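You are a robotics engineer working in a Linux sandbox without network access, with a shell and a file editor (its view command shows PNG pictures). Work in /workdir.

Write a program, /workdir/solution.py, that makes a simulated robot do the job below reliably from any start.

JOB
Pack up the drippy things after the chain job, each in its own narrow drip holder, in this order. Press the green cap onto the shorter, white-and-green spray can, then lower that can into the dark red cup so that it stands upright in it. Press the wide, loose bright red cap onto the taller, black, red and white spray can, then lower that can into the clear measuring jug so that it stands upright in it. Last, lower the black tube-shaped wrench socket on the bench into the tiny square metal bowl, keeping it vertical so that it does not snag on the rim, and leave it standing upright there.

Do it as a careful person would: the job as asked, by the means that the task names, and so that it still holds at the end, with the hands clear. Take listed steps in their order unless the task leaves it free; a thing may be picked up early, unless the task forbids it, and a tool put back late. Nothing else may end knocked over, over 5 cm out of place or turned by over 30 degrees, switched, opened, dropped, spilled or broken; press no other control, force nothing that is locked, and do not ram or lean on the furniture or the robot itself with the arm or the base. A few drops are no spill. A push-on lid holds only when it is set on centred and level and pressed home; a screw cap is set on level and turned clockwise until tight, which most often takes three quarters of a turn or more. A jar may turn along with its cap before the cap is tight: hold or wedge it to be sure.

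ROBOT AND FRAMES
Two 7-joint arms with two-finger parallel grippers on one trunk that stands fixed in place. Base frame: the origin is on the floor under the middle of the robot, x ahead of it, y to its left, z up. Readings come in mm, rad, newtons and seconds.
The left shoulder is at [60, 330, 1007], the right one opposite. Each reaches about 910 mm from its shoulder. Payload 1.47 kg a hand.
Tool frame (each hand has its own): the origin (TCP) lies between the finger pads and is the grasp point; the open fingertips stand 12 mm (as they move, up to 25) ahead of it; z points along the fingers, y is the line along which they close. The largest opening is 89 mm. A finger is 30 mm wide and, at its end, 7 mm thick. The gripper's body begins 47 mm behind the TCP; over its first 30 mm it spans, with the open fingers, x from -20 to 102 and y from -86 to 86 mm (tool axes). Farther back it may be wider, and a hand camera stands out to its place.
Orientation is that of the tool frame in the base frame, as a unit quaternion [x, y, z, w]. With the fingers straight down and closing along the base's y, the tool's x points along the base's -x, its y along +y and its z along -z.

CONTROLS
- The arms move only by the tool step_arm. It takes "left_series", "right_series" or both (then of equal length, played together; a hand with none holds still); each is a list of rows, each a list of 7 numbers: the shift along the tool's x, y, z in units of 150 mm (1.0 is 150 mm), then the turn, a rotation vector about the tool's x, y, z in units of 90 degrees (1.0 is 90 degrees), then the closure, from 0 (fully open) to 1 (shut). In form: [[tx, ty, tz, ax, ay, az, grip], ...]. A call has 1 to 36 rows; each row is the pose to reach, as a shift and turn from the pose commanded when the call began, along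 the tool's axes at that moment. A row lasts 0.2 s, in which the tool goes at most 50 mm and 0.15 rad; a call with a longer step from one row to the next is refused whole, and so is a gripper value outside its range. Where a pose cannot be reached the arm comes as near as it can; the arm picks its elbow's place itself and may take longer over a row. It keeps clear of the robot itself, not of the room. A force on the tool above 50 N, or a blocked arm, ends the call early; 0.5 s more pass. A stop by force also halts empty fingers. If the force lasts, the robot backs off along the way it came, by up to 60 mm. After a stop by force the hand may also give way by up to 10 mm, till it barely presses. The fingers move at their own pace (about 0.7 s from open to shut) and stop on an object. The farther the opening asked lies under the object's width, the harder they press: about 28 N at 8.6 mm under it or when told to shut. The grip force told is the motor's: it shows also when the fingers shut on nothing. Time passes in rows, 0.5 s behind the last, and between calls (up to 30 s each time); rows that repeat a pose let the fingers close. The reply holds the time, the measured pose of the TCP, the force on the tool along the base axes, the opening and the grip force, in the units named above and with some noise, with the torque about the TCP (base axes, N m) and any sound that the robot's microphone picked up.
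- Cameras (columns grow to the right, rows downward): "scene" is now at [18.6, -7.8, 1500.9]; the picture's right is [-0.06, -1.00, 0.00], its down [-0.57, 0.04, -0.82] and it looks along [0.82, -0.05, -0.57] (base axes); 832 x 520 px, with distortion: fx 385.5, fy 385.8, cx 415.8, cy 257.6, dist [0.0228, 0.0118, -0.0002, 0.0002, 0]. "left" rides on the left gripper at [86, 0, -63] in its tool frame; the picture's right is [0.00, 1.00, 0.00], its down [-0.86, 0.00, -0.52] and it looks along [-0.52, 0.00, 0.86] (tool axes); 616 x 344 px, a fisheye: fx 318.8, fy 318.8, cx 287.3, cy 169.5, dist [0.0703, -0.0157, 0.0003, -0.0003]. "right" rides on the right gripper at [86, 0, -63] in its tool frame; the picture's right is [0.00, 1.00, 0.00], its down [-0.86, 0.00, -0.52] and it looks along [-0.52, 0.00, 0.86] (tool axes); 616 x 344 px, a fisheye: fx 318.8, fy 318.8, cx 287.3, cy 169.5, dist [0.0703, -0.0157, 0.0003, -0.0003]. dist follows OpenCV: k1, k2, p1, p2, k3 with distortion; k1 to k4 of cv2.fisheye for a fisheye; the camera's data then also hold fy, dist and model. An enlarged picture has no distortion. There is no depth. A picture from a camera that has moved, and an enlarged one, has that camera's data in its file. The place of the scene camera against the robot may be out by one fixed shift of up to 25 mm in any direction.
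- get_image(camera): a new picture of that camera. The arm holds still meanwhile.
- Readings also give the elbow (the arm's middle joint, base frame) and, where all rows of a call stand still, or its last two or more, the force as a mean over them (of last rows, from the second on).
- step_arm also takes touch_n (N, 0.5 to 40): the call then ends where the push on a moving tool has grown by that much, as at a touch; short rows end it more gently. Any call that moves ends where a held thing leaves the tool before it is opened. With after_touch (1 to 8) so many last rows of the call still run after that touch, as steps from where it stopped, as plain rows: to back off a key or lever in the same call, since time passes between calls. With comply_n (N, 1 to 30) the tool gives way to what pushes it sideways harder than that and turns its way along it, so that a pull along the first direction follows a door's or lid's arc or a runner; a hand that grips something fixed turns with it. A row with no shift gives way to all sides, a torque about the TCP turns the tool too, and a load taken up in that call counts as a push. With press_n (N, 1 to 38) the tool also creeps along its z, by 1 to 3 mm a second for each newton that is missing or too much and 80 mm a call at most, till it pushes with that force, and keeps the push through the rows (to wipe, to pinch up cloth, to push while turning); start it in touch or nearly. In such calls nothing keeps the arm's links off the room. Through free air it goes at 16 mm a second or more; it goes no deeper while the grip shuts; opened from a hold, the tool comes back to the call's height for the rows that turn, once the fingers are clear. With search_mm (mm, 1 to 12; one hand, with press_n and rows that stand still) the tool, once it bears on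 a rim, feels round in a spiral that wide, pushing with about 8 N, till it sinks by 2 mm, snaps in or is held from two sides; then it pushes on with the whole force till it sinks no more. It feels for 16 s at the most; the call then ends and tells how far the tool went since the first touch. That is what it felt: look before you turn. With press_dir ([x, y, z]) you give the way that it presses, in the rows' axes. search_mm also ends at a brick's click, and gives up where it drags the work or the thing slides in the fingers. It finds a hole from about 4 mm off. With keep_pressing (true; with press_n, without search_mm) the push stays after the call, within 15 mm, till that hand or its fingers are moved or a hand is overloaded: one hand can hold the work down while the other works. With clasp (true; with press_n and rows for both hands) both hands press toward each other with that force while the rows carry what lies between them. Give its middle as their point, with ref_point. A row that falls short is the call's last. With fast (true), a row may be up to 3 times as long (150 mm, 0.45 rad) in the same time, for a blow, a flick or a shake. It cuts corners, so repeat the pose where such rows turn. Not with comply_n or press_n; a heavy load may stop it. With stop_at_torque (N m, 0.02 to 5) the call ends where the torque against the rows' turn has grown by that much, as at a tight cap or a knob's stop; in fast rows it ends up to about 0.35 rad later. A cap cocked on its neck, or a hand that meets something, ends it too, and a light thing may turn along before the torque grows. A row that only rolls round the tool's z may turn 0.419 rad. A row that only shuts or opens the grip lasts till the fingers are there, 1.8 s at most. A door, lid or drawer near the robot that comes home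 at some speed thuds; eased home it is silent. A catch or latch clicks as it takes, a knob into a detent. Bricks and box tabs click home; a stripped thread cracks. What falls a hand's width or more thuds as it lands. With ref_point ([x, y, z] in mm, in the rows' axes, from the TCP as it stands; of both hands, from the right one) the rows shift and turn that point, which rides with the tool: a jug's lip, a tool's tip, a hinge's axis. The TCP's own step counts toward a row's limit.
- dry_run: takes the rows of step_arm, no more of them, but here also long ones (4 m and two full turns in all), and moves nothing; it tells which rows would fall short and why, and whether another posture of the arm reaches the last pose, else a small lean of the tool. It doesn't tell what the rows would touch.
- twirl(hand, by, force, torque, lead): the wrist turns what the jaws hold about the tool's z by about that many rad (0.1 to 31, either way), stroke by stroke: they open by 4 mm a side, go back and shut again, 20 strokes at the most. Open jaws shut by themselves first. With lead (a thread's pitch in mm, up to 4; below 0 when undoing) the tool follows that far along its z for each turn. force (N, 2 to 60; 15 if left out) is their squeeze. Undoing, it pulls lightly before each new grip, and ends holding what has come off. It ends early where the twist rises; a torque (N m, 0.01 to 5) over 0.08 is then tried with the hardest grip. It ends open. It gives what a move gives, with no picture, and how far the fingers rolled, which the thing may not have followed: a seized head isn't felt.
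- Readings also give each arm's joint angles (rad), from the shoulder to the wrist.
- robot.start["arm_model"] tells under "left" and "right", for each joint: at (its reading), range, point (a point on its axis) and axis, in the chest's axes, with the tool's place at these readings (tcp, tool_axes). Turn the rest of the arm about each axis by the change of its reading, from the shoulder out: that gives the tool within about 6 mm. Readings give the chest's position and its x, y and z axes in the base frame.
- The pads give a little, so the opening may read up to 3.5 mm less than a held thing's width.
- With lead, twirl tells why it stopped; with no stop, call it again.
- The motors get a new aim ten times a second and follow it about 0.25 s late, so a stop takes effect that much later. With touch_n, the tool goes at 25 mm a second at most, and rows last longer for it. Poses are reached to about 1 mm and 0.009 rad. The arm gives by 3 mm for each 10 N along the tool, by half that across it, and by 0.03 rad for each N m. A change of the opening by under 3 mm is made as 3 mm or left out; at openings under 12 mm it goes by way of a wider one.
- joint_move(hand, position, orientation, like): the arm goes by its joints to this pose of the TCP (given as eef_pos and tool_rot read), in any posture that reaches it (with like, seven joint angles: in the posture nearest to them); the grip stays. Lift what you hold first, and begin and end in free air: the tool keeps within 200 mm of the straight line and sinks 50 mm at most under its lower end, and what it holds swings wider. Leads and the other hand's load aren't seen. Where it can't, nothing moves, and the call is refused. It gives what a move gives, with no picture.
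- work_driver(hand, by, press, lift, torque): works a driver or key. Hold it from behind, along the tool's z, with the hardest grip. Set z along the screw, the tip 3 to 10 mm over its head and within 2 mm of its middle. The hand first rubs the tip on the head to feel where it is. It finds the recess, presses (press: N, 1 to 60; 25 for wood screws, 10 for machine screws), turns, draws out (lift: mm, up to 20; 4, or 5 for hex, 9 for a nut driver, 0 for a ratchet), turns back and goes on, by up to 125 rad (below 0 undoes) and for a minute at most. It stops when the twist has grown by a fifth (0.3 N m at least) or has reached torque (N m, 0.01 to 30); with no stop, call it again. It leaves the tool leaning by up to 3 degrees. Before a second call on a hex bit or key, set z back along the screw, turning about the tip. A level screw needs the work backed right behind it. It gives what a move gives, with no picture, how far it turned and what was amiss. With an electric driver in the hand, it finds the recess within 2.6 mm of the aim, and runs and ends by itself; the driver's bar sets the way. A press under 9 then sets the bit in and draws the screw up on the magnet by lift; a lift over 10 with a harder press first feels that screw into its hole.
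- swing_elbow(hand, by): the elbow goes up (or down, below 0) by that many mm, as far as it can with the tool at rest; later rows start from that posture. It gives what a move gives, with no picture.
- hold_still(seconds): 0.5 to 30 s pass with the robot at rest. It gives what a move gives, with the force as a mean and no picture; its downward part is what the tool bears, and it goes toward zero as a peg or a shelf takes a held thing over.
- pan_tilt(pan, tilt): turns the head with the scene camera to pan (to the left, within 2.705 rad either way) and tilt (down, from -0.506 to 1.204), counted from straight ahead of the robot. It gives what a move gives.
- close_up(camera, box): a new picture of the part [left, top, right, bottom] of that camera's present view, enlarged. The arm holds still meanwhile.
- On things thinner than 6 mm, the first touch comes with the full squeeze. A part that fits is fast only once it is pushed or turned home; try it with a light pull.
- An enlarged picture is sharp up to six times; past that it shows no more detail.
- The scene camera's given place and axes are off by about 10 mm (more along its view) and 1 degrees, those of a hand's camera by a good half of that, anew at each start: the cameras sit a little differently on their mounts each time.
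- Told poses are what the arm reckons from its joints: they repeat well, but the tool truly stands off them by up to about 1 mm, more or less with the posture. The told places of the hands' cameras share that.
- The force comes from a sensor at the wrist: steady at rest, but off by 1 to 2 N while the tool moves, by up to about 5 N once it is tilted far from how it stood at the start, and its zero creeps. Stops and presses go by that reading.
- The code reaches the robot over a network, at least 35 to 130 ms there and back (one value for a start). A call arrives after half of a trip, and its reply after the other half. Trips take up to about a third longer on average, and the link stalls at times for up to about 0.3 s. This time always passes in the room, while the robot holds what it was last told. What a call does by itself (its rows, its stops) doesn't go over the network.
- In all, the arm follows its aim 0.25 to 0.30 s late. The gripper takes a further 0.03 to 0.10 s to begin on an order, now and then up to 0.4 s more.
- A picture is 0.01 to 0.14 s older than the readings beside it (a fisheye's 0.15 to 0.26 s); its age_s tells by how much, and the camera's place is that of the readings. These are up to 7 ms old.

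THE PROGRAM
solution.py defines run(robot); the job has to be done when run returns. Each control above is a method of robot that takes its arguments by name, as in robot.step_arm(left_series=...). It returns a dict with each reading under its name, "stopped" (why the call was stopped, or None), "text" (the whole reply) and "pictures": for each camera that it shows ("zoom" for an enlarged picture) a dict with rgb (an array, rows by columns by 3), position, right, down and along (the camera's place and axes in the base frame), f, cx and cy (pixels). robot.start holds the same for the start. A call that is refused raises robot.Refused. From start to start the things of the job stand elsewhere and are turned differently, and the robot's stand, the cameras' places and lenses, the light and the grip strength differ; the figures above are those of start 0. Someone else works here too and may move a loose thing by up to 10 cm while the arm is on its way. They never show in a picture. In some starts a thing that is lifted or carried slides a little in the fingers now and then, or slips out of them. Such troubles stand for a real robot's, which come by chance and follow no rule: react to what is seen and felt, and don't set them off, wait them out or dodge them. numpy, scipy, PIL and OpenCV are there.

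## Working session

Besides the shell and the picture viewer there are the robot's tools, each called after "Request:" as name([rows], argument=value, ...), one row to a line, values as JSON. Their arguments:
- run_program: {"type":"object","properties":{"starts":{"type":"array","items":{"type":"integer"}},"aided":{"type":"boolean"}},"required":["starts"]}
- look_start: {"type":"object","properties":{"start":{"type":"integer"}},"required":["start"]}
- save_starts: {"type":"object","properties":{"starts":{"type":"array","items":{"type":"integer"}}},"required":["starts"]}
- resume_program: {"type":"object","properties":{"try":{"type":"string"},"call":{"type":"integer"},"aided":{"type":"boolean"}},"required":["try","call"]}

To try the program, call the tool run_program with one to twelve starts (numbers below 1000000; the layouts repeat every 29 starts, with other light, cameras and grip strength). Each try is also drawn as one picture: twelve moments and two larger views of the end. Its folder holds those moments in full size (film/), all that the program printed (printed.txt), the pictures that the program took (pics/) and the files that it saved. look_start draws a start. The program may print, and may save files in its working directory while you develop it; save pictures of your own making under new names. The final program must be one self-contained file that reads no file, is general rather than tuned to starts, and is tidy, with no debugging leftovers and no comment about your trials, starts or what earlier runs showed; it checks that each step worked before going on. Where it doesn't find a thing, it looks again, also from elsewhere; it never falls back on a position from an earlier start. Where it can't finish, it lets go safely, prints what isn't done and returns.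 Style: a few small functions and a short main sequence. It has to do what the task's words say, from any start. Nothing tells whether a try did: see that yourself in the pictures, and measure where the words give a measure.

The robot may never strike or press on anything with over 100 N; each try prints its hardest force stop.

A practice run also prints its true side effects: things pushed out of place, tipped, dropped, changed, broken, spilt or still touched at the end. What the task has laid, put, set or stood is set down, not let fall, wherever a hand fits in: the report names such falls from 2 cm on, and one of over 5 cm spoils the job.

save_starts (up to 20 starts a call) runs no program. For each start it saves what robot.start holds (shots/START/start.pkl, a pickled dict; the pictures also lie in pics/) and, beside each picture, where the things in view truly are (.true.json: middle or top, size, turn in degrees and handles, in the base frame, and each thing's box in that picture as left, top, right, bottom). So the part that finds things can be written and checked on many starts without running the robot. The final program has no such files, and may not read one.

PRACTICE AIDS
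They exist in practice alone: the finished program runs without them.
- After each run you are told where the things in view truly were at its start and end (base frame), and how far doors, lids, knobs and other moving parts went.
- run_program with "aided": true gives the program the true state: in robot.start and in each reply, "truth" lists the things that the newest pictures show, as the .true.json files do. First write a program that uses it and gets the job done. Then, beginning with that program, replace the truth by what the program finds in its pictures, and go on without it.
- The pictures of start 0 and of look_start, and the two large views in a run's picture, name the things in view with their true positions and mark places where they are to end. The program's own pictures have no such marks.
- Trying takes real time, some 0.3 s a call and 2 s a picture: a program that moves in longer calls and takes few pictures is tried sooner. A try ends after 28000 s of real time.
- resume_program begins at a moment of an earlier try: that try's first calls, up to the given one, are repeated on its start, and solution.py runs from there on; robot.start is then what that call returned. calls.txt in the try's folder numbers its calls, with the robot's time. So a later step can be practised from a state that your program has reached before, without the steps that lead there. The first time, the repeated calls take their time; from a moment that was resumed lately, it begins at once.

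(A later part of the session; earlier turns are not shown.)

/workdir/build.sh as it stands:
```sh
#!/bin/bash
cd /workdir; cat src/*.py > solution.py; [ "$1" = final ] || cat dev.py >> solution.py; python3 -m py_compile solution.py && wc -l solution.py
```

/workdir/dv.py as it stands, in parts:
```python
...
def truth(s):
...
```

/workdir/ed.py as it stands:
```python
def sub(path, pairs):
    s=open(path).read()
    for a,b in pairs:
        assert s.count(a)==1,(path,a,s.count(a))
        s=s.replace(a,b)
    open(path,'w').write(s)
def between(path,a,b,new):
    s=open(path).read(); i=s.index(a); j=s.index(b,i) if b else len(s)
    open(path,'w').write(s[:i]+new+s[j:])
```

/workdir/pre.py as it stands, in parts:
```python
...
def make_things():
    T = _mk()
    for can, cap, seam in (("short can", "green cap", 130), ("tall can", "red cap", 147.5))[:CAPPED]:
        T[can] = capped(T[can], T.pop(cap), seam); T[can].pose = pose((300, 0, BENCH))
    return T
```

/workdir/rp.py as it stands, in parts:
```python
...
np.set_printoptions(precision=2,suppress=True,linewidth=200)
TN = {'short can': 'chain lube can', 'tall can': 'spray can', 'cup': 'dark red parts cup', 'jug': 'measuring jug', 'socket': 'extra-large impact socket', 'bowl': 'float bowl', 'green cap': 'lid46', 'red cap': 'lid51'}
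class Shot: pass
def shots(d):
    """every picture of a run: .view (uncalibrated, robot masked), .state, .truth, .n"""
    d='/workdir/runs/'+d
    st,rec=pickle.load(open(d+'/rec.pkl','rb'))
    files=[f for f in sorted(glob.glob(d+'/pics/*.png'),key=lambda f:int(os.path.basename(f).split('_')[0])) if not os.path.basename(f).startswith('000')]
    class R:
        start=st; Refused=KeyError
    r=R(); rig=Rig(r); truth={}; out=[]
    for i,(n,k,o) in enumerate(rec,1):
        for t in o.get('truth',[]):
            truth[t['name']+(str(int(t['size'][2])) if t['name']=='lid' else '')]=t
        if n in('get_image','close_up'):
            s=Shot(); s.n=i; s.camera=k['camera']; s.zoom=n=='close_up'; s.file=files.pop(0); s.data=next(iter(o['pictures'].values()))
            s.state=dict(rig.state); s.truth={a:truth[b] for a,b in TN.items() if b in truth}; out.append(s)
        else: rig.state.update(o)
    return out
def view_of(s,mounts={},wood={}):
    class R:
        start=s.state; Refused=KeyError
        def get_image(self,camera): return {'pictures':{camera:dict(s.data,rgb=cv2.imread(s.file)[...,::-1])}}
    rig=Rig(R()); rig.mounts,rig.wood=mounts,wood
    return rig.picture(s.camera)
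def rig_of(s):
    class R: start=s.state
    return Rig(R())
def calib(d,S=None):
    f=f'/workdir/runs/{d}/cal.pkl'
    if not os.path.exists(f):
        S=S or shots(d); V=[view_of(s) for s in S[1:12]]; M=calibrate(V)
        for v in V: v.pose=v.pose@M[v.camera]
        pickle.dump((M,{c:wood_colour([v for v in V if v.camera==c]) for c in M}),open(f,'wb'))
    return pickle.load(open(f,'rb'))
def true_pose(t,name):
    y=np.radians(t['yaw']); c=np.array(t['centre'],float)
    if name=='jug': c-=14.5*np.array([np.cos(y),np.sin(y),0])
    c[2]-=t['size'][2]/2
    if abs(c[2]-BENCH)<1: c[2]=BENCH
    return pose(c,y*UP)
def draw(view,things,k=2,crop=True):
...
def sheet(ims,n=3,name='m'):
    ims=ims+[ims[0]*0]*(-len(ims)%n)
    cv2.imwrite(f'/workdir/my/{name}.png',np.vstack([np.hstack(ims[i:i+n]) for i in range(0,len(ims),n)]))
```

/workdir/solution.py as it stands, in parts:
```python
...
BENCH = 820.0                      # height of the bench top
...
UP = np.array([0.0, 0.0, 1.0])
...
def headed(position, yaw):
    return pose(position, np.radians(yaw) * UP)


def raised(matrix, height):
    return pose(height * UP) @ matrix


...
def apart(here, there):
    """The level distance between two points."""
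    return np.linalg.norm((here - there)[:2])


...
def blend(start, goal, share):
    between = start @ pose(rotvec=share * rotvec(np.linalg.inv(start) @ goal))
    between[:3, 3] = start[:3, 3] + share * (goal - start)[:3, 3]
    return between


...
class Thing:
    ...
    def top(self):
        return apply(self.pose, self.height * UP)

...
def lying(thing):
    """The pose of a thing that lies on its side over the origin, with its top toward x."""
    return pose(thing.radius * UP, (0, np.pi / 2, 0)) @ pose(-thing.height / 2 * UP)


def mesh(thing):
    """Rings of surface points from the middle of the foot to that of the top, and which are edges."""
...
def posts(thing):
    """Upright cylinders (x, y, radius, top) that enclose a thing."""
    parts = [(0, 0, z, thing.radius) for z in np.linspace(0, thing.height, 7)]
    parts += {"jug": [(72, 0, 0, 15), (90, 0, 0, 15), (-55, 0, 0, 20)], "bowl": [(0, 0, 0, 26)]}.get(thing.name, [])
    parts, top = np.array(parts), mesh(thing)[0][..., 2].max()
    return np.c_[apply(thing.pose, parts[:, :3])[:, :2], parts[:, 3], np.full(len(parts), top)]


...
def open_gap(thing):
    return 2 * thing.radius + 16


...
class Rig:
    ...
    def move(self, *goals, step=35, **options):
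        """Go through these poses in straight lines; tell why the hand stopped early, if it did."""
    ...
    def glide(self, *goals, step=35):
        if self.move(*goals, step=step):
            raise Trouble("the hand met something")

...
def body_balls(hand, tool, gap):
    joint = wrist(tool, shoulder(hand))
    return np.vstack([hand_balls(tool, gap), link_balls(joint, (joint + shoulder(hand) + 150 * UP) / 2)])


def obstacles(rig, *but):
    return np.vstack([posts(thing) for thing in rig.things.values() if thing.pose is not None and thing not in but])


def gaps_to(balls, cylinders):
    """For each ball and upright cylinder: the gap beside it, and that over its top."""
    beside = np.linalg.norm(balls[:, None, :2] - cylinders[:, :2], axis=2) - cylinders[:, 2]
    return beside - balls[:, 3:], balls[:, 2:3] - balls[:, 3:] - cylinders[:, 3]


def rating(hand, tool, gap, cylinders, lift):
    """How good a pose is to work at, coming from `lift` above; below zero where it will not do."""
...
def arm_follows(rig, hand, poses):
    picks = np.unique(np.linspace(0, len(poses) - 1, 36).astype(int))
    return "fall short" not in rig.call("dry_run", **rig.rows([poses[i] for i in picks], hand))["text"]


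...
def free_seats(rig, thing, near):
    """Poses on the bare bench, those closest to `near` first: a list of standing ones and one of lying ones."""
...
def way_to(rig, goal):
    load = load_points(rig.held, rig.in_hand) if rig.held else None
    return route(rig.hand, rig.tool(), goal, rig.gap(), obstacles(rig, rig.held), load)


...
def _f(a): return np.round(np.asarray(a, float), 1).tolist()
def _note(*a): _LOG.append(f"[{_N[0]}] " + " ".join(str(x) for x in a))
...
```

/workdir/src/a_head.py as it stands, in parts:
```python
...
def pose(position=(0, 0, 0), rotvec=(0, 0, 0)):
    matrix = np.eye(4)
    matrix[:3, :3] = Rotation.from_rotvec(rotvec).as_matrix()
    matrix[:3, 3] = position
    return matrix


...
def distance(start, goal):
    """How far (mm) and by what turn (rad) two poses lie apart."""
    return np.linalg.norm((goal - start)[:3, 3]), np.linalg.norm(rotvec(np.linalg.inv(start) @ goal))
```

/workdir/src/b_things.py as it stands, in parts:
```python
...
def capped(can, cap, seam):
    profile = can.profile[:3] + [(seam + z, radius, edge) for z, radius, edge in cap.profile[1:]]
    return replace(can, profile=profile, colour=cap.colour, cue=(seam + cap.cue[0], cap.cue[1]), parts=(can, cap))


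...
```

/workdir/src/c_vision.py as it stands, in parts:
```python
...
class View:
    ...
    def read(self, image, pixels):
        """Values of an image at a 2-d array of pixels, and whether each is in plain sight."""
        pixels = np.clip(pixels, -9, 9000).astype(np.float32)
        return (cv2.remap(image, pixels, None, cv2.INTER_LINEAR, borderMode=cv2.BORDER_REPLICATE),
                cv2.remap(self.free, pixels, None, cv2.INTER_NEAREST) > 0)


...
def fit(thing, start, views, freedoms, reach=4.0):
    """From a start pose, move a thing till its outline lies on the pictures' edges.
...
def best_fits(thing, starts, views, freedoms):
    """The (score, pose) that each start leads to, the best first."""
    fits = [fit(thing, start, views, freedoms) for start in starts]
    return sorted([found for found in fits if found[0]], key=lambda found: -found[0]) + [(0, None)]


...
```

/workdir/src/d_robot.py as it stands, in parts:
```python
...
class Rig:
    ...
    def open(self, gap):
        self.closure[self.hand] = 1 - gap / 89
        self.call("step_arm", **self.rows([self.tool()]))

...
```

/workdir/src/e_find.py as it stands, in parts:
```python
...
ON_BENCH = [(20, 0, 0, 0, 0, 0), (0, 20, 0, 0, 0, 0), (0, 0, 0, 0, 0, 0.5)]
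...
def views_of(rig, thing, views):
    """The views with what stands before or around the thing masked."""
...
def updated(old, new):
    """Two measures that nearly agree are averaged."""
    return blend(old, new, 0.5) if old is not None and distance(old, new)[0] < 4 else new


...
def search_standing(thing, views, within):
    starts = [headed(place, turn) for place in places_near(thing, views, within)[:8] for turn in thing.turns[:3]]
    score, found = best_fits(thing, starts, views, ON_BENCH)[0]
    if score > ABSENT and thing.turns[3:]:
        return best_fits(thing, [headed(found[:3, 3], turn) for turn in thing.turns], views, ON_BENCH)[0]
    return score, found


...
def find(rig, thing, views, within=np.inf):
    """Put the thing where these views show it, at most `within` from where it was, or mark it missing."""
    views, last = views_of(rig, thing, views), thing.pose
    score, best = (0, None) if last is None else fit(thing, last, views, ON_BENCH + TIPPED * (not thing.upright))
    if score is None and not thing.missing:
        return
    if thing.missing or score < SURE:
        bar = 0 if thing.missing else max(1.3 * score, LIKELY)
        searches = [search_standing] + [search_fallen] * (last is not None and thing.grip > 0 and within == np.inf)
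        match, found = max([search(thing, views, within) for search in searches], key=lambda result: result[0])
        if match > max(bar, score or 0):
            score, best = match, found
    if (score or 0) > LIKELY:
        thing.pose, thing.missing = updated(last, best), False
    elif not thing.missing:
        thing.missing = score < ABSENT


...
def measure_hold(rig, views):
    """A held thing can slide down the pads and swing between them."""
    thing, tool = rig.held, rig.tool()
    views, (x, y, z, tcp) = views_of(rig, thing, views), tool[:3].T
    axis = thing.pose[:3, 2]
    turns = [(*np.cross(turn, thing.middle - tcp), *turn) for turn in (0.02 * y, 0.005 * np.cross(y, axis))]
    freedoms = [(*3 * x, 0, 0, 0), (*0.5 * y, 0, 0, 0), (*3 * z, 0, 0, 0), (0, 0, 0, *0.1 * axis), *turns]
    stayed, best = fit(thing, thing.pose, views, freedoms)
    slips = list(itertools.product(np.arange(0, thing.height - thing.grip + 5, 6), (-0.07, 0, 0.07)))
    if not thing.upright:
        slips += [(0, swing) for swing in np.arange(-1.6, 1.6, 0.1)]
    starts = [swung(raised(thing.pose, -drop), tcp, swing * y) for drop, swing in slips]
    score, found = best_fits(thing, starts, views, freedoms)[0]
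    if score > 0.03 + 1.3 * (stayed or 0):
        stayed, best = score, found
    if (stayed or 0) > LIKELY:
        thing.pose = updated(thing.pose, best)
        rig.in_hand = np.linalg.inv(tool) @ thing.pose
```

```bash
cd /workdir && cat > t20.py <<'EOF'
from rp import *
d='019_start13'; S=shots(d); M,W=calib(d,S); T=make_things()
ims=[]
for n in (138,139,142,143):
    s=[s for s in S if s.n==n][0]; v=view_of(s,M,W)
    cap=replace(T['red cap'],pose=true_pose([x for x in S if x.n==(139 if n<140 else 143)][0].truth['red cap'],'red cap'))
    ims.append(draw(v,[cap]))
sheet(ims,4)
EOF
python3 t20.py
```

```text
(no output)
```

View /workdir/my/m.png

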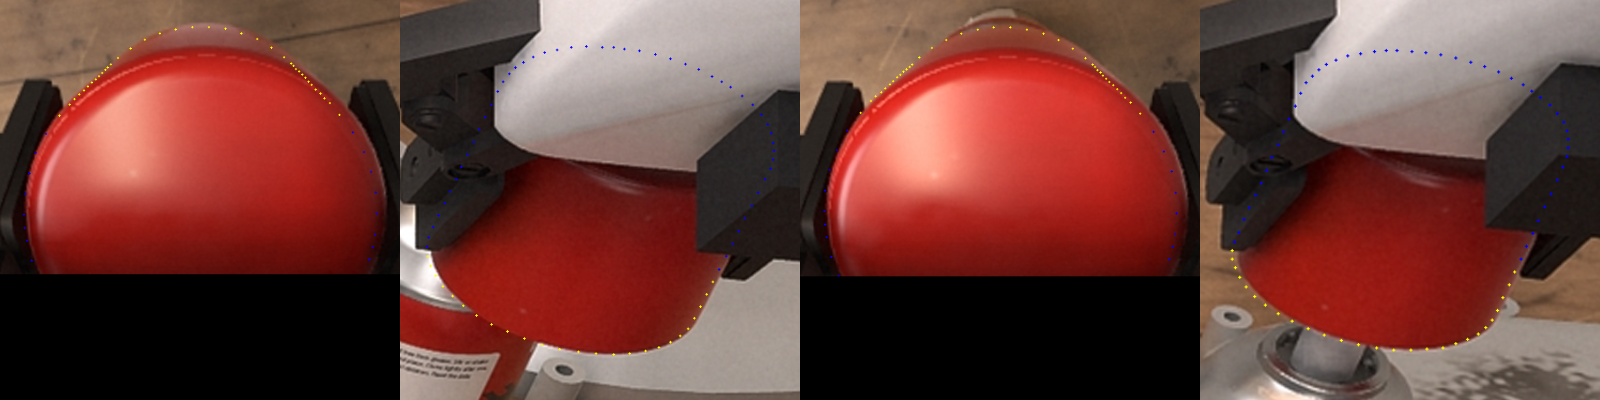

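```bash
cd /workdir && cat > t21.py <<'EOF'
from rp import *
import re
rng=np.random.default_rng(0); res={}
def things_at(s,L,n):
    T=make_things()
    for k,t in T.items():
        if k in s.truth: t.pose=true_pose(s.truth[k],k); t.missing=False
    for can,cap,seam in (("short can","green cap",130),("tall can","red cap",147.5)):
        if any(f'plan {can}' in l and int(l[1:l.index(']')])<n for l in L): T[can]=capped(T[can],T.pop(cap),seam)
    return T
for d in sorted(glob.glob('/workdir/runs/'+sys.argv[1]+'*')):
    d=d.split('/')[-1]; S=shots(d); M,W=calib(d,S); L=open(f'/workdir/runs/{d}/log.txt').read().split('\n')
    for l in L:
        m=re.match(r'\[(\d+)\] hold (.*?) \[',l)
        if not m: continue
        n,name=int(m[1]),m[2]; ss=[s for s in S if s.n in(n-1,n)]; V=[view_of(s,M,W) for s in ss]
        rig=rig_of(ss[1]); rig.hand=ss[0].camera; rig.things=things_at(ss[1],L,n); th=rig.held=rig.things[name]
        if ss[1].truth[name]['tilt']>3: continue
        true=th.pose.copy(); start=pose(rng.normal(0,.7,3))@true
        tool=rig.tool(); views,(x,y,z,tcp)=views_of(rig,th,V),tool[:3].T; axis=true[:3,2]
        turns=[(*np.cross(turn,th.middle-tcp),*turn) for turn in (0.02*y,0.005*np.cross(y,axis))]
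        for reach,sz in ((4,3),(1.5,3),(1.5,1),(4,1)):
            fr=[(*sz*x,0,0,0),(*0.5*y,0,0,0),(*sz*z,0,0,0),(0,0,0,*0.1*axis),*turns]
            sc,p=fit(th,start,views,fr,reach)
            res.setdefault((name,reach,sz),[]).append((sc or 0,*(p-true)[:3,3]))
for k in sorted(res):
    r=np.array(res[k]); e=np.hypot(r[:,1],r[:,2]); print(k,len(r),'score min/med',r[:,0].min().round(2),np.median(r[:,0]).round(2),'xy med/90/max',np.percentile(e,[50,90,100]).round(1),'z',np.percentile(abs(r[:,3]),[50,90,100]).round(1))
EOF
time python3 t21.py 019
```

```text
('green cap', 1.5, 1) 36 score min/med 0.0 0.16 xy med/90/max [1.  1.4 2.2] z [0.5 0.9 1.2]
('green cap', 1.5, 3) 36 score min/med 0.0 0.16 xy med/90/max [1.1 1.6 3.6] z [0.6 1.4 2.7]
('green cap', 4, 1) 36 score min/med 0.0 0.16 xy med/90/max [1.  1.4 2.2] z [0.5 0.9 1.2]
('green cap', 4, 3) 36 score min/med -0.04 0.16 xy med/90/max [1.1 2.2 4.1] z [0.6 1.4 2.7]
('red cap', 1.5, 1) 36 score min/med 0.0 0.2 xy med/90/max [0.9 1.6 2.6] z [0.3 0.7 1. ]
('red cap', 1.5, 3) 36 score min/med 0.0 0.21 xy med/90/max [0.8 1.9 3.2] z [0.3 0.9 1.9]
('red cap', 4, 1) 36 score min/med 0.0 0.2 xy med/90/max [0.9 1.6 2.6] z [0.3 0.7 1. ]
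('red cap', 4, 3) 36 score min/med 0.0 0.2 xy med/90/max [0.9 2.7 4.3] z [0.3 1.7 3. ]
('short can', 1.5, 1) 39 score min/med 0.04 0.16 xy med/90/max [0.9 1.8 2. ] z [0.4 1.1 1.7]
('short can', 1.5, 3) 39 score min/med 0.1 0.17 xy med/90/max [0.9 2.  3.6] z [0.6 1.7 3.2]
('short can', 4, 1) 39 score min/med 0.05 0.16 xy med/90/max [0.9 1.8 2. ] z [0.4 1.1 1.7]
('short can', 4, 3) 39 score min/med 0.1 0.17 xy med/90/max [1.  2.  3.6] z [0.6 1.7 3.2]
('socket', 1.5, 1) 36 score min/med -0.07 0.23 xy med/90/max [0.7 1.5 2.2] z [0.3 0.7 2.8]
('socket', 1.5, 3) 36 score min/med -0.0 0.24 xy med/90/max [0.7 1.5 3.6] z [0.5 1.2 5.5]
('socket', 4, 1) 36 score min/med -0.07 0.23 xy med/90/max [0.7 1.6 2.2] z [0.3 0.7 2.8]
('socket', 4, 3) 36 score min/med 0.0 0.24 xy med/90/max [0.7 1.6 3.7] z [0.5 1.5 5.5]
('tall can', 1.5, 1) 36 score min/med 0.09 0.18 xy med/90/max [0.9 1.8 3.1] z [0.4 0.9 1.9]
('tall can', 1.5, 3) 36 score min/med 0.11 0.19 xy med/90/max [0.9 2.  3.2] z [0.6 1.5 1.8]
('tall can', 4, 1) 36 score min/med 0.09 0.18 xy med/90/max [0.9 1.7 3.1] z [0.4 0.9 1.9]
('tall can', 4, 3) 36 score min/med 0.11 0.19 xy med/90/max [0.9 2.2 3.1] z [0.6 1.5 2.3]
real	1m47.411s
user	1m49.500s
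sys	0m10.162s
```

```bash
cd /workdir && python3 - <<'EOF'
from ed import *
sub('src/e_find.py',[
("freedoms = [(*3 * x, 0, 0, 0), (*0.5 * y, 0, 0, 0), (*3 * z, 0, 0, 0), (0, 0, 0, *0.1 * axis), *turns]",
 "freedoms = [(*x, 0, 0, 0), (*0.5 * y, 0, 0, 0), (*z, 0, 0, 0), (0, 0, 0, *0.1 * axis), *turns]"),
("score, found = best_fits(thing, starts, views, freedoms)[0]\n    if score > 0.03",
 "score, found = best_fits(thing, starts, views, np.vstack([freedoms, 2 * np.array(freedoms[:3])]))[0]\n    if score > 0.03"),
("        if match > max(bar, score or 0):\n",
 "        if match > max(bar, score or 0) and (thing.missing or distance(last, found)[0] > 4 or not thing.turns[3:]):\n"),
])
EOF
sed -n '/^def find/,/^def bench_pictures/p' src/e_find.py
```

```text
def find(rig, thing, views, within=np.inf):
    """Put the thing where these views show it, at most `within` from where it was, or mark it missing."""
    views, last = views_of(rig, thing, views), thing.pose
    score, best = (0, None) if last is None else fit(thing, last, views, ON_BENCH + TIPPED * (not thing.upright))
    if score is None and not thing.missing:
        return
    if thing.missing or score < SURE:
        bar = 0 if thing.missing else max(1.3 * score, LIKELY)
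        searches = [search_standing] + [search_fallen] * (last is not None and thing.grip > 0 and within == np.inf)
        match, found = max([search(thing, views, within) for search in searches], key=lambda result: result[0])
        if match > max(bar, score or 0) and (thing.missing or distance(last, found)[0] > 4 or not thing.turns[3:]):
            score, best = match, found
    if (score or 0) > LIKELY:
        thing.pose, thing.missing = updated(last, best), False
    elif not thing.missing:
        thing.missing = score < ABSENT


def bench_pictures(rig):
```

```bash
cd /workdir && python3 - <<'EOF'
from ed import *
sub('src/e_find.py',[
("        if match > max(bar, score or 0) and (thing.missing or distance(last, found)[0] > 4 or not thing.turns[3:]):\n","        if match > max(bar, score or 0):\n"),
("return blend(old, new, 0.5) if old is not None and distance(old, new)[0] < 4 else new",
 "return blend(old, new, 0.5) if old is not None and all(np.less(distance(old, new), (4, 0.2))) else new"),
("""        return best_fits(thing, [headed(found[:3, 3], turn) for turn in thing.turns], views, ON_BENCH)[0]
""","""        stayed = not thing.missing and distance(thing.pose, found)[0] < 5
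        starts = [thing.pose] if stayed else [headed(found[:3, 3], turn) for turn in thing.turns]
        return best_fits(thing, starts, views, ON_BENCH)[0]
"""),
])
EOF
cat > harness.py <<'EOF'

# ======== test harness: tilt and release things after their first pick
import zlib as _z
ROUNDS = 40
_pick, _done = pick, set()
def pick(rig, thing, hand, take):
    _pick(rig, thing, hand, take)
    rng = np.random.default_rng(_z.crc32((str(rig.robot.start['left_eef_pos']) + thing.name).encode()) + SEED)
    if thing.name in _done or thing.name not in DROP: return
    _done.add(thing.name)
    seats = free_seats(rig, thing, thing.foot)[0]
    places = list({tuple(s[:3, 3]) for s in seats}); places.sort(key=lambda p: apart(np.array(p), (thing.foot + (620, 0, 0)) / 2 + 0.3 * (thing.foot - (620, 0, 0))))
    cyl = obstacles(rig, thing)
    for trial in range(600):
        p = np.array(places[rng.integers(min(len(places), 3 + trial // 8))]); a = rng.uniform(0, 2 * np.pi)
        way = np.array([np.cos(a), np.sin(a), 0]); tilt = np.radians(DROP[thing.name])
        end = replace(thing, pose=headed(p, np.degrees(a)) @ lying(thing) @ pose(thing.height / 2 * UP * (thing.height > 100) * 1.3))
        if gaps_to(np.c_[posts(end)[:, :2], np.zeros(7), np.full(7, thing.radius)], cyl)[0].min() < 12 or end.top[0] < rig.front + 20 or end.top[0] > 800: continue
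        goal = pose(p, tilt * np.cross(UP, way)) @ pose(-thing.foot) @ thing.pose
        low = mesh(replace(thing, pose=goal))[0][..., 2].min()
        tool = raised(goal, BENCH + 4 - low) @ np.linalg.inv(rig.in_hand)
        b = body_balls(rig.hand, tool, open_gap(thing)); tool = raised(tool, max(0, BENCH + 10 - min(b[:, 2] - b[:, 3])))
        if rating(rig.hand, tool, open_gap(thing), cyl, 60) < 0: continue
        w = way_to(rig, tool)
        if w and arm_follows(rig, rig.hand, [*w, tool]):
            _note('HARNESS drop', thing.name, _f(p), 'toward', round(np.degrees(a)))
            rig.glide(*w); rig.move(tool, step=10, touch_n=5)
            rig.open(89); raise RuntimeError('not noticed')
    _note('HARNESS no way', thing.name)
EOF
./build.sh; (echo 'SEED=0; DROP={"short can":28,"tall can":28}'; cat harness.py) >> solution.py; python3 -m py_compile solution.py
```

```text
1216 solution.py
```

Request:
run_program(starts=[0,1,4,5,22,27], aided=true)

```text
start 0: the program ran to its end; ended at 525 s after 395 calls; force stops 0; side effects: none; picture: runs/020_start0/film.png
truly, at the start (base frame, mm): chain lube can middle [652.0, 153.0, 901.0], turned 60.0 degrees; dark red parts cup middle [795.0, 74.0, 843.0], turned -77.0 degrees; spray can middle [671.0, -512.0, 909.0], turned -25.0 degrees; measuring jug middle [601.0, -143.0, 892.0], turned -105.0 degrees; extra-large impact socket middle [563.0, 190.0, 840.0], turned -53.0 degrees; float bowl middle [651.0, 15.0, 832.0], turned 157.0 degrees
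truly, at the end (base frame, mm): chain lube can middle [795.0, 73.0, 905.0], turned 41.0 degrees; dark red parts cup middle [795.0, 74.0, 843.0], turned -77.0 degrees; spray can middle [606.0, -127.0, 913.0], turned 113.0 degrees; measuring jug middle [601.0, -143.0, 892.0], turned -105.0 degrees; extra-large impact socket middle [651.0, 15.0, 844.0], turned -73.0 degrees; float bowl middle [651.0, 15.0, 832.0], turned 157.0 degrees
truly, parts that move: right workbench drawer slides from 0 (shut) to 545 (open) mm: 0 at the start, 0 to 0 on the way, 0 at the end; left workbench drawer slides from 0 (shut) to 545 (open) mm: 0 at the start, 0 to 0 on the way, 0 at the end
the short can has left the fingers
the tall can has left the fingers

start 1: the program ran to its end; ended at 715 s after 513 calls; force stops 0; side effects: spray paint/cap was dropped, not set down; picture: runs/020_start1/film.png
truly, at the start (base frame, mm): chain lube can middle [528.0, 186.0, 901.0], turned 47.0 degrees; dark red parts cup middle [790.0, 124.0, 843.0], turned 39.0 degrees; spray can middle [601.0, -278.0, 909.0], turned 154.0 degrees; measuring jug middle [634.0, -129.0, 892.0], turned -21.0 degrees; extra-large impact socket middle [632.0, 246.0, 840.0], turned 60.0 degrees; float bowl middle [681.0, 25.0, 832.0], turned -115.0 degrees
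truly, at the end (base frame, mm): chain lube can middle [837.0, 50.0, 905.0], turned 2.0 degrees; dark red parts cup middle [835.0, 50.0, 843.0], turned 38.0 degrees; spray can middle [621.0, -124.0, 913.0], turned -155.0 degrees; measuring jug middle [634.0, -129.0, 892.0], turned -21.0 degrees; extra-large impact socket middle [681.0, 25.0, 844.0], turned 42.0 degrees; float bowl middle [681.0, 25.0, 832.0], turned -115.0 degrees
truly, parts that move: left workbench drawer slides from 0 (shut) to 545 (open) mm: 0 at the start, 0 to 0 on the way, 0 at the end; right workbench drawer slides from 0 (shut) to 545 (open) mm: 0 at the start, 0 to 0 on the way, 0 at the end
the short can has left the fingers
the tall can has left the fingers
the tall can is not where it was

start 4: the program ran to its end; ended at 525 s after 390 calls; force stops 0; side effects: none; picture: runs/020_start4/film.png
truly, at the start (base frame, mm): chain lube can middle [502.0, 111.0, 901.0], turned 133.0 degrees; dark red parts cup middle [841.0, 133.0, 843.0], turned 94.0 degrees; spray can middle [543.0, -230.0, 909.0], turned 0.0 degrees; measuring jug middle [672.0, -154.0, 892.0], turned 88.0 degrees; extra-large impact socket middle [665.0, 208.0, 840.0], turned 108.0 degrees; float bowl middle [525.0, -142.0, 832.0], turned -112.0 degrees
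truly, at the end (base frame, mm): chain lube can middle [839.0, 133.0, 905.0], turned 156.0 degrees; dark red parts cup middle [841.0, 133.0, 843.0], turned 94.0 degrees; spray can middle [671.0, -168.0, 913.0], turned 71.0 degrees; measuring jug middle [672.0, -154.0, 892.0], turned 88.0 degrees; extra-large impact socket middle [524.0, -142.0, 844.0], turned 89.0 degrees; float bowl middle [525.0, -142.0, 832.0], turned -112.0 degrees
truly, parts that move: right workbench drawer slides from 0 (shut) to 545 (open) mm: 0 at the start, 0 to 0 on the way, 0 at the end; left workbench drawer slides from 0 (shut) to 545 (open) mm: 0 at the start, 0 to 0 on the way, 0 at the end
the short can has left the fingers
the tall can has left the fingers

start 5: the program ran to its end; ended at 683 s after 474 calls; force stops 0; side effects: none; picture: runs/020_start5/film.png
truly, at the start (base frame, mm): chain lube can middle [649.0, 153.0, 901.0], turned -177.0 degrees; dark red parts cup middle [688.0, 43.0, 843.0], turned 101.0 degrees; spray can middle [643.0, -524.0, 909.0], turned -127.0 degrees; measuring jug middle [574.0, -123.0, 892.0], turned -90.0 degrees; extra-large impact socket middle [574.0, 152.0, 840.0], turned -63.0 degrees; float bowl middle [620.0, 230.0, 832.0], turned 132.0 degrees
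truly, at the end (base frame, mm): chain lube can middle [687.0, 44.0, 905.0], turned -110.0 degrees; dark red parts cup middle [688.0, 43.0, 843.0], turned 101.0 degrees; spray can middle [575.0, -108.0, 913.0], turned 135.0 degrees; measuring jug middle [574.0, -123.0, 892.0], turned -90.0 degrees; extra-large impact socket middle [621.0, 229.0, 844.0], turned -53.0 degrees; float bowl middle [620.0, 230.0, 832.0], turned 133.0 degrees
truly, parts that move: right workbench drawer slides from 0 (shut) to 545 (open) mm: 0 at the start, 0 to 0 on the way, 0 at the end; left workbench drawer slides from 0 (shut) to 545 (open) mm: 0 at the start, 0 to 0 on the way, 0 at the end
the short can has left the fingers
the tall can has left the fingers
the tall can has left the fingers

start 22: the program ran to its end; ended at 1162 s after 880 calls; force stops 0; side effects: none; picture: runs/020_start22/film.png
truly, at the start (base frame, mm): chain lube can middle [611.0, 383.0, 901.0], turned 173.0 degrees; dark red parts cup middle [882.0, 85.0, 843.0], turned 177.0 degrees; spray can middle [649.0, -529.0, 909.0], turned -21.0 degrees; measuring jug middle [566.0, -176.0, 892.0], turned -105.0 degrees; extra-large impact socket middle [720.0, -27.0, 840.0], turned 78.0 degrees; float bowl middle [650.0, 81.0, 832.0], turned 87.0 degrees
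truly, at the end (base frame, mm): chain lube can middle [884.0, 85.0, 905.0], turned 109.0 degrees; dark red parts cup middle [882.0, 85.0, 843.0], turned 177.0 degrees; spray can middle [665.0, -300.0, 853.0], turned 17.0 degrees; measuring jug middle [566.0, -176.0, 892.0], turned -105.0 degrees; extra-large impact socket middle [720.0, -27.0, 840.0], turned 78.0 degrees; float bowl middle [650.0, 81.0, 832.0], turned 87.0 degrees
truly, parts that move: left workbench drawer slides from 0 (shut) to 545 (open) mm: 0 at the start, 0 to 0 on the way, 0 at the end; right workbench drawer slides from 0 (shut) to 545 (open) mm: 0 at the start, 0 to 0 on the way, 0 at the end
the short can has left the fingers
the tall can has left the fingers
the hand met something beside the tall can
the hand met something beside the tall can
the hand met something beside the tall can
the hand met something beside the tall can
the hand met something beside the tall can
the hand met something beside the tall can
the hand met something beside the tall can
the hand met something beside the tall can
the hand met something beside the tall can
the hand met something beside the tall can
the hand met something beside the tall can
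the hand met something beside the tall can
the hand met something beside the tall can
the hand met something beside the tall can
the hand met something beside the tall can
the hand met something beside the tall can
the hand met something beside the tall can
the hand met something beside the tall can
the hand met something beside the tall can
the hand met something beside the tall can
the hand met something beside the tall can
the hand met something beside the tall can
the hand met something beside the tall can
the hand met something beside the tall can
the hand met something beside the tall can
the hand met something beside the tall can
the hand met something beside the tall can
the hand met something beside the tall can
the hand met something beside the tall can
the hand met something beside the tall can
the hand met something beside the tall can
the hand met something beside the tall can
the hand met something beside the tall can
the hand met something beside the tall can
not done: tall can to jug
not done: socket to bowl

start 27: the program ran to its end; ended at 2183 s after 1466 calls; force stops 0; side effects: spray paint on the floor; spray paint/cap on the floor; picture: runs/020_start27/film.png
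truly, at the start (base frame, mm): chain lube can middle [559.0, 186.0, 901.0], turned 1.0 degrees; dark red parts cup middle [830.0, 72.0, 843.0], turned -15.0 degrees; spray can middle [723.0, -204.0, 909.0], turned 50.0 degrees; measuring jug middle [532.0, -132.0, 892.0], turned -114.0 degrees; extra-large impact socket middle [666.0, 71.0, 840.0], turned 153.0 degrees; float bowl middle [669.0, 159.0, 832.0], turned -112.0 degrees
truly, at the end (base frame, mm): chain lube can middle [830.0, 72.0, 905.0], turned -43.0 degrees; dark red parts cup middle [830.0, 72.0, 843.0], turned -15.0 degrees; spray can middle [165.0, -361.0, 33.0], turned -108.0 degrees; measuring jug middle [532.0, -132.0, 892.0], turned -114.0 degrees; extra-large impact socket middle [666.0, 71.0, 840.0], turned 153.0 degrees; float bowl middle [669.0, 159.0, 832.0], turned -112.0 degrees
truly, parts that move: right workbench drawer slides from 0 (shut) to 545 (open) mm: 0 at the start, 0 to 0 on the way, 0 at the end; left workbench drawer slides from 0 (shut) to 545 (open) mm: 0 at the start, 0 to 0 on the way, 0 at the end; top tool cabinet drawer slides from 0 (shut) to 375 (open) mm: 0 at the start, 0 to 0 on the way, 0 at the end; second tool cabinet drawer slides from 0 (shut) to 375 (open) mm: 0 at the start, 0 to 0 on the way, 0 at the end
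the short can has left the fingers
the tall can has left the fingers
the tall can is not found
the tall can is not found
the tall can is not found
the tall can is not found
the tall can is not where it was
the tall can is not found
the tall can is not found
the tall can is not where it was
the tall can is not found
the tall can is not found
the tall can is not where it was
the tall can is not found
the tall can is not found
the tall can is not where it was
the tall can is not found
the tall can is not found
the tall can is not where it was
the tall can is not found
the tall can is not found
the tall can is not where it was
the tall can is not found
the tall can is not found
the tall can is not where it was
the tall can is not found
the tall can is not found
the tall can is not where it was
the tall can is not found
the tall can is not found
the tall can is not where it was
the tall can is not found
the tall can is not found
the tall can is not where it was
the tall can is not found
the tall can is not found
not done: tall can to jug
not done: socket to bowl
```

```bash
cd /workdir && for s in 0 1 4 5; do echo == $s; grep -E "HARNESS|TROUBLE|plan |seat |NOPLAN|NOSEAT|MISSING| dry " runs/020_start$s/log.txt | cut -c1-130; done
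```

```text
== 0
[38] plan green cap [599.0, 351.7, 850.2] left lean 30.0 yaw -0.0
[54] seat green cap [651.2, 154.1, 950.0] up 1.0 lean 30.1 yaw -19.7
[78] plan short can [647.6, 155.4, 970.7] left lean 30.0 yaw -20.0
[94] HARNESS drop short can [700.0, 350.0, 820.0] toward 270
[98] TROUBLE the short can has left the fingers
[133] plan short can [704.8, 348.4, 970.7] left lean 30.0 yaw -0.0
[149] seat short can [794.1, 75.2, 824.0] up 1.0 lean 30.1 yaw -19.7
[172] plan red cap [589.0, -369.7, 850.2] right lean 30.0 yaw -0.0
[188] seat red cap [669.8, -511.5, 967.5] up 1.0 lean 30.2 yaw -19.3
[230] plan tall can [669.7, -511.6, 993.7] right lean 30.0 yaw -20.0
[246] HARNESS drop tall can [700.0, -350.0, 820.0] toward 251
[250] TROUBLE the tall can has left the fingers
[286] plan tall can [632.8, -530.9, 853.8] right lean -45.0 yaw -110.2
[302] seat tall can [650.0, -300.0, 820.0] up 1.0 lean 29.1 yaw 1.1
[316] plan tall can [649.4, -298.9, 993.7] right lean 30.0 yaw -0.0
[332] seat tall can [605.1, -127.7, 823.0] up 1.0 lean 30.1 yaw 19.6
[356] plan socket [559.7, 192.3, 872.9] left lean 30.0 yaw -20.0
[373] seat socket [649.8, 16.1, 823.0] up 1.0 lean 30.3 yaw -40.1
== 1
[38] plan green cap [599.5, 351.5, 850.2] left lean 30.0 yaw -0.0
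[54] seat green cap [527.9, 187.2, 950.0] up 1.0 lean 30.2 yaw -20.8
[94] plan short can [525.9, 187.2, 970.7] left lean 30.0 yaw -20.0
[110] HARNESS drop short can [550.0, 50.0, 820.0] toward 48
[114] TROUBLE the short can has left the fingers
[151] plan short can [704.4, 122.1, 849.1] left lean 0.0 yaw 27.0
[167] seat short can [700.0, 200.0, 820.0] up 1.0 lean 90.0 yaw -20.0
[181] plan short can [698.8, 200.8, 970.4] left lean 45.0 yaw -10.0
[197] seat short can [835.5, 51.2, 824.0] up 1.0 lean 45.4 yaw -20.0
[219] plan red cap [590.4, -370.2, 849.9] right lean 45.0 yaw 50.0
[235] seat red cap [601.0, -276.9, 967.5] up 1.0 lean 45.0 yaw 10.2
[273] plan tall can [600.5, -277.1, 993.7] right lean 30.0 yaw 10.0
[289] HARNESS drop tall can [650.0, -250.0, 820.0] toward 300
[293] TROUBLE the tall can has left the fingers
[329] plan tall can [536.4, -543.0, 854.3] right lean -45.0 yaw -58.5
[345] seat tall can [550.0, 0.0, 820.0] up 1.0 lean 27.1 yaw 40.8
[358] find tall can MISSING ([550.1, -0.3, 820.0], 0.0) [-0.03] err [24.1, 21.7, 56.5] truetilt 90 axis [0.0, -0.0, 1.0]
[392] plan tall can [460.5, -76.0, 854.3] right lean 38.0 yaw 40.0
[408] seat tall can [600.0, -250.0, 820.0] up 1.0 lean -35.7 yaw -60.5
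[422] plan tall can [598.9, -224.7, 993.7] right lean 30.0 yaw 70.0
[431] TROUBLE the tall can is not where it was
[437] plan tall can [583.7, -219.5, 993.7] right lean 30.0 yaw 60.0
[453] seat tall can [621.7, -122.6, 823.0] up 1.0 lean 30.3 yaw 20.3
[475] plan socket [629.3, 247.8, 872.9] left lean 30.0 yaw -10.0
[491] seat socket [680.9, 25.9, 823.0] up 1.0 lean 30.2 yaw -30.1
== 4
[38] plan green cap [598.9, 350.6, 850.2] left lean 30.0 yaw -0.0
[54] seat green cap [501.2, 111.6, 950.0] up 1.0 lean 30.2 yaw -29.4
[78] plan short can [495.1, 113.0, 970.8] left lean 38.0 yaw -30.0
[94] HARNESS drop short can [550.0, 0.0, 820.0] toward 47
[98] TROUBLE the short can has left the fingers
[133] plan short can [553.9, -8.3, 970.8] left lean 38.0 yaw -30.0
[150] seat short can [840.2, 133.7, 824.0] up 1.0 lean 38.2 yaw -10.2
[174] plan red cap [589.4, -370.0, 850.2] right lean 30.0 yaw -0.0
[190] seat red cap [541.9, -229.4, 967.5] up 1.0 lean 29.6 yaw 9.7
[228] plan tall can [540.9, -230.1, 993.7] right lean 30.0 yaw 10.0
[244] HARNESS drop tall can [700.0, -300.0, 820.0] toward 284
[248] TROUBLE the tall can has left the fingers
[284] plan tall can [735.9, -414.0, 849.7] right lean 0.0 yaw -72.7
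[300] seat tall can [550.0, -250.0, 820.0] up 1.0 lean 90.0 yaw 0.0
[314] plan tall can [549.0, -250.0, 993.7] right lean 30.0 yaw 10.0
[330] seat tall can [671.5, -169.1, 823.0] up 1.0 lean 29.9 yaw 9.9
[352] plan socket [662.3, 206.6, 872.9] right lean 30.0 yaw 40.0
[368] seat socket [524.5, -140.6, 823.0] up 1.0 lean 30.2 yaw 19.4
== 5
[38] plan green cap [600.4, 349.2, 850.2] left lean 30.0 yaw -0.0
[54] seat green cap [649.4, 152.2, 950.0] up 1.0 lean 29.8 yaw -20.4
[78] plan short can [647.2, 152.4, 970.7] right lean 30.0 yaw 40.0
[94] HARNESS drop short can [700.0, -100.0, 820.0] toward 260
[98] TROUBLE the short can has left the fingers
[134] plan short can [648.5, -249.1, 854.5] right lean 30.0 yaw 72.1
[151] seat short can [700.0, -350.0, 820.0] up 1.0 lean -59.8 yaw 100.1
[166] plan short can [698.9, -350.6, 970.7] right lean 30.0 yaw -0.0
[182] seat short can [688.5, 42.2, 824.0] up 1.0 lean 30.0 yaw 29.5
[205] plan red cap [590.6, -371.7, 850.2] right lean 30.0 yaw -0.0
[221] seat red cap [643.5, -525.2, 967.5] up 1.0 lean 30.2 yaw -19.7
[259] plan tall can [643.0, -525.2, 993.7] right lean 30.0 yaw -20.0
[275] HARNESS drop tall can [700.0, -400.0, 820.0] toward 81
[279] TROUBLE the tall can has left the fingers
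[315] plan tall can [664.6, -292.4, 849.4] right lean 0.0 yaw 105.7
[329] TROUBLE the tall can has left the fingers
[366] plan tall can [666.8, -295.1, 849.5] right lean 0.0 yaw 105.5
[382] seat tall can [600.0, -350.0, 820.0] up 1.0 lean 90.3 yaw -0.0
[396] plan tall can [600.2, -350.8, 993.7] right lean 30.0 yaw -0.0
[412] seat tall can [575.9, -108.6, 823.0] up 1.0 lean 30.3 yaw 20.6
[434] plan socket [572.0, 152.1, 872.9] left lean 30.0 yaw -20.0
[452] seat socket [620.7, 229.1, 823.0] up 1.0 lean 29.9 yaw -9.5
```

```bash
cd /workdir && for s in 22 27; do echo == $s; sed -n '/HARNESS drop tall/,$p' runs/020_start$s/log.txt | grep -E "HARNESS|TROUBLE|plan |seat |NOPLAN|NOSEAT|MISSING| dry |tall can|step_arm" | head -24| cut -c1-200; done
```

```text
== 22
[258] HARNESS drop tall can [700.0, -400.0, 820.0] toward 85
[262] TROUBLE the tall can has left the fingers
[263] step_arm t 370.1 right [398.5, -558.5, 1198.4] F [0.2, 0.0, -0.6] gap 80.6   thud []
[296] find tall can  ([692.7, -384.6, 853.2], 90.2) [-0.02, 0.18, 0.18, 0.18] err [0.8, 0.8, -0.0] truetilt 90 axis [-0.3, 1.0, -0.0]
[297] NOPLAN tall can 468
[298] plan tall can [686.1, -363.6, 850.2] right lean 0.0 yaw -72.5
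[303] find tall can  ([691.7, -384.6, 853.4], 90.1) [0.23] err [0.1, 0.8, 0.2] truetilt 90 axis [-0.3, 1.0, -0.0]
[307] find tall can  ([691.4, -384.9, 853.5], 90.3) [0.19] err [0.1, 0.6, 0.1] truetilt 90 axis [-0.3, 1.0, -0.0]
[308] step_arm t 444.9 right [686.1, -364.3, 888.4] F [-1.1, -0.8, 0.8] gap 80.6   the force on the tool changed by as much as was asked; the   []
[308] TROUBLE the hand met something beside the tall can
[313] find tall can  ([691.6, -384.7, 854.0], 90.3) [0.22] err [0.2, 0.8, 0.5] truetilt 90 axis [-0.3, 1.0, -0.0]
[314] NOPLAN tall can 468
[315] plan tall can [685.1, -363.7, 850.9] right lean 0.0 yaw -72.8
[320] find tall can  ([691.3, -384.7, 853.8], 90.2) [0.23] err [-0.1, 0.8, 0.4] truetilt 90 axis [-0.3, 1.0, -0.0]
[324] find tall can  ([691.2, -385.0, 853.6], 90.3) [0.2] err [0.0, 0.6, 0.2] truetilt 90 axis [-0.3, 1.0, -0.0]
[325] step_arm t 466.1 right [684.6, -363.5, 882.4] F [-0.8, -0.5, 1.2] gap 80.6   the force on the tool changed by as much as was asked; the   []
[325] TROUBLE the hand met something beside the tall can
[331] find tall can  ([691.5, -384.7, 854.1], 90.4) [0.22] err [0.1, 0.8, 0.5] truetilt 90 axis [-0.3, 1.0, -0.0]
[332] NOPLAN tall can 468
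[333] plan tall can [685.0, -363.7, 850.9] right lean -0.0 yaw -72.8
[338] find tall can  ([691.2, -384.7, 853.9], 90.3) [0.23] err [-0.1, 0.8, 0.5] truetilt 90 axis [-0.3, 1.0, -0.0]
[342] find tall can  ([691.2, -385.0, 853.7], 90.3) [0.2] err [-0.0, 0.6, 0.2] truetilt 90 axis [-0.3, 1.0, -0.0]
[343] step_arm t 488.2 right [685.0, -364.0, 882.2] F [-1.5, -0.3, 1.6] gap 80.6   the force on the tool changed by as much as was asked; the   []
[343] TROUBLE the hand met something beside the tall can
== 27
[258] HARNESS drop tall can [650.0, -250.0, 820.0] toward 300
[262] TROUBLE the tall can has left the fingers
[263] step_arm t 386.4 right [399.8, -560.5, 1199.4] F [0.7, 0.1, -0.2] gap 80.7   thud, thud, thud []
[296] find tall can MISSING ([673.4, -289.2, 820.0], 0.0) [-0.02, 0.07, 0.07, 0.07] err [508.4, 71.8, 876.5] truetilt 90 axis [0.0, 0.0, 1.0]
[296] TROUBLE the tall can is not found
[329] find tall can MISSING ([673.4, -289.2, 820.0], 0.0) [-0.02, -0.02, -0.02] err [508.4, 71.8, 876.5] truetilt 90 axis [0.0, 0.0, 1.0]
[329] TROUBLE the tall can is not found
[362] find tall can MISSING ([673.4, -289.2, 820.0], 0.0) [-0.03, -0.01, -0.04] err [508.4, 71.8, 876.5] truetilt 90 axis [0.0, 0.0, 1.0]
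[362] TROUBLE the tall can is not found
[395] find tall can MISSING ([673.4, -289.2, 820.0], 0.0) [-0.02, 0.06, 0.06, 0.06] err [508.4, 71.8, 876.5] truetilt 90 axis [0.0, 0.0, 1.0]
[395] TROUBLE the tall can is not found
[428] find tall can  ([269.2, -652.3, 848.9], 90.0) [-0.02, 0.08, 0.08, 0.08] err [193.7, -291.2, 815.9] truetilt 90 axis [1.0, 0.0, 0.0]
[430] plan tall can [444.4, -652.2, 850.4] right lean -45.0 yaw 0.0
[435] find tall can MISSING ([269.2, -652.3, 848.9], 90.0) [-0.0] err [193.7, -291.2, 815.9] truetilt 90 axis [1.0, 0.0, 0.0]
[435] TROUBLE the tall can is not where it was
[469] find tall can MISSING ([269.2, -652.3, 848.9], 90.0) [0.05, -0.01, -0.03] err [193.7, -291.2, 815.9] truetilt 90 axis [1.0, 0.0, 0.0]
[469] TROUBLE the tall can is not found
[502] find tall can MISSING ([269.2, -652.3, 848.9], 90.0) [0.06, 0.08, 0.08, 0.08] err [193.7, -291.2, 815.9] truetilt 90 axis [1.0, 0.0, 0.0]
[502] TROUBLE the tall can is not found
[535] find tall can  ([269.3, -652.2, 848.8], 90.0) [0.09, 0.09, 0.08, 0.08] err [193.8, -291.3, 815.9] truetilt 90 axis [1.0, -0.0, 0.0]
[537] plan tall can [444.5, -652.4, 850.3] right lean -45.0 yaw -0.0
[542] find tall can MISSING ([269.3, -652.2, 848.8], 90.0) [-0.02] err [193.8, -291.3, 815.9] truetilt 90 axis [1.0, -0.0, 0.0]
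[542] TROUBLE the tall can is not where it was
[576] find tall can MISSING ([269.3, -652.2, 848.8], 90.0) [0.05, -0.01, -0.03] err [193.8, -291.3, 815.9] truetilt 90 axis [1.0, -0.0, 0.0]
```

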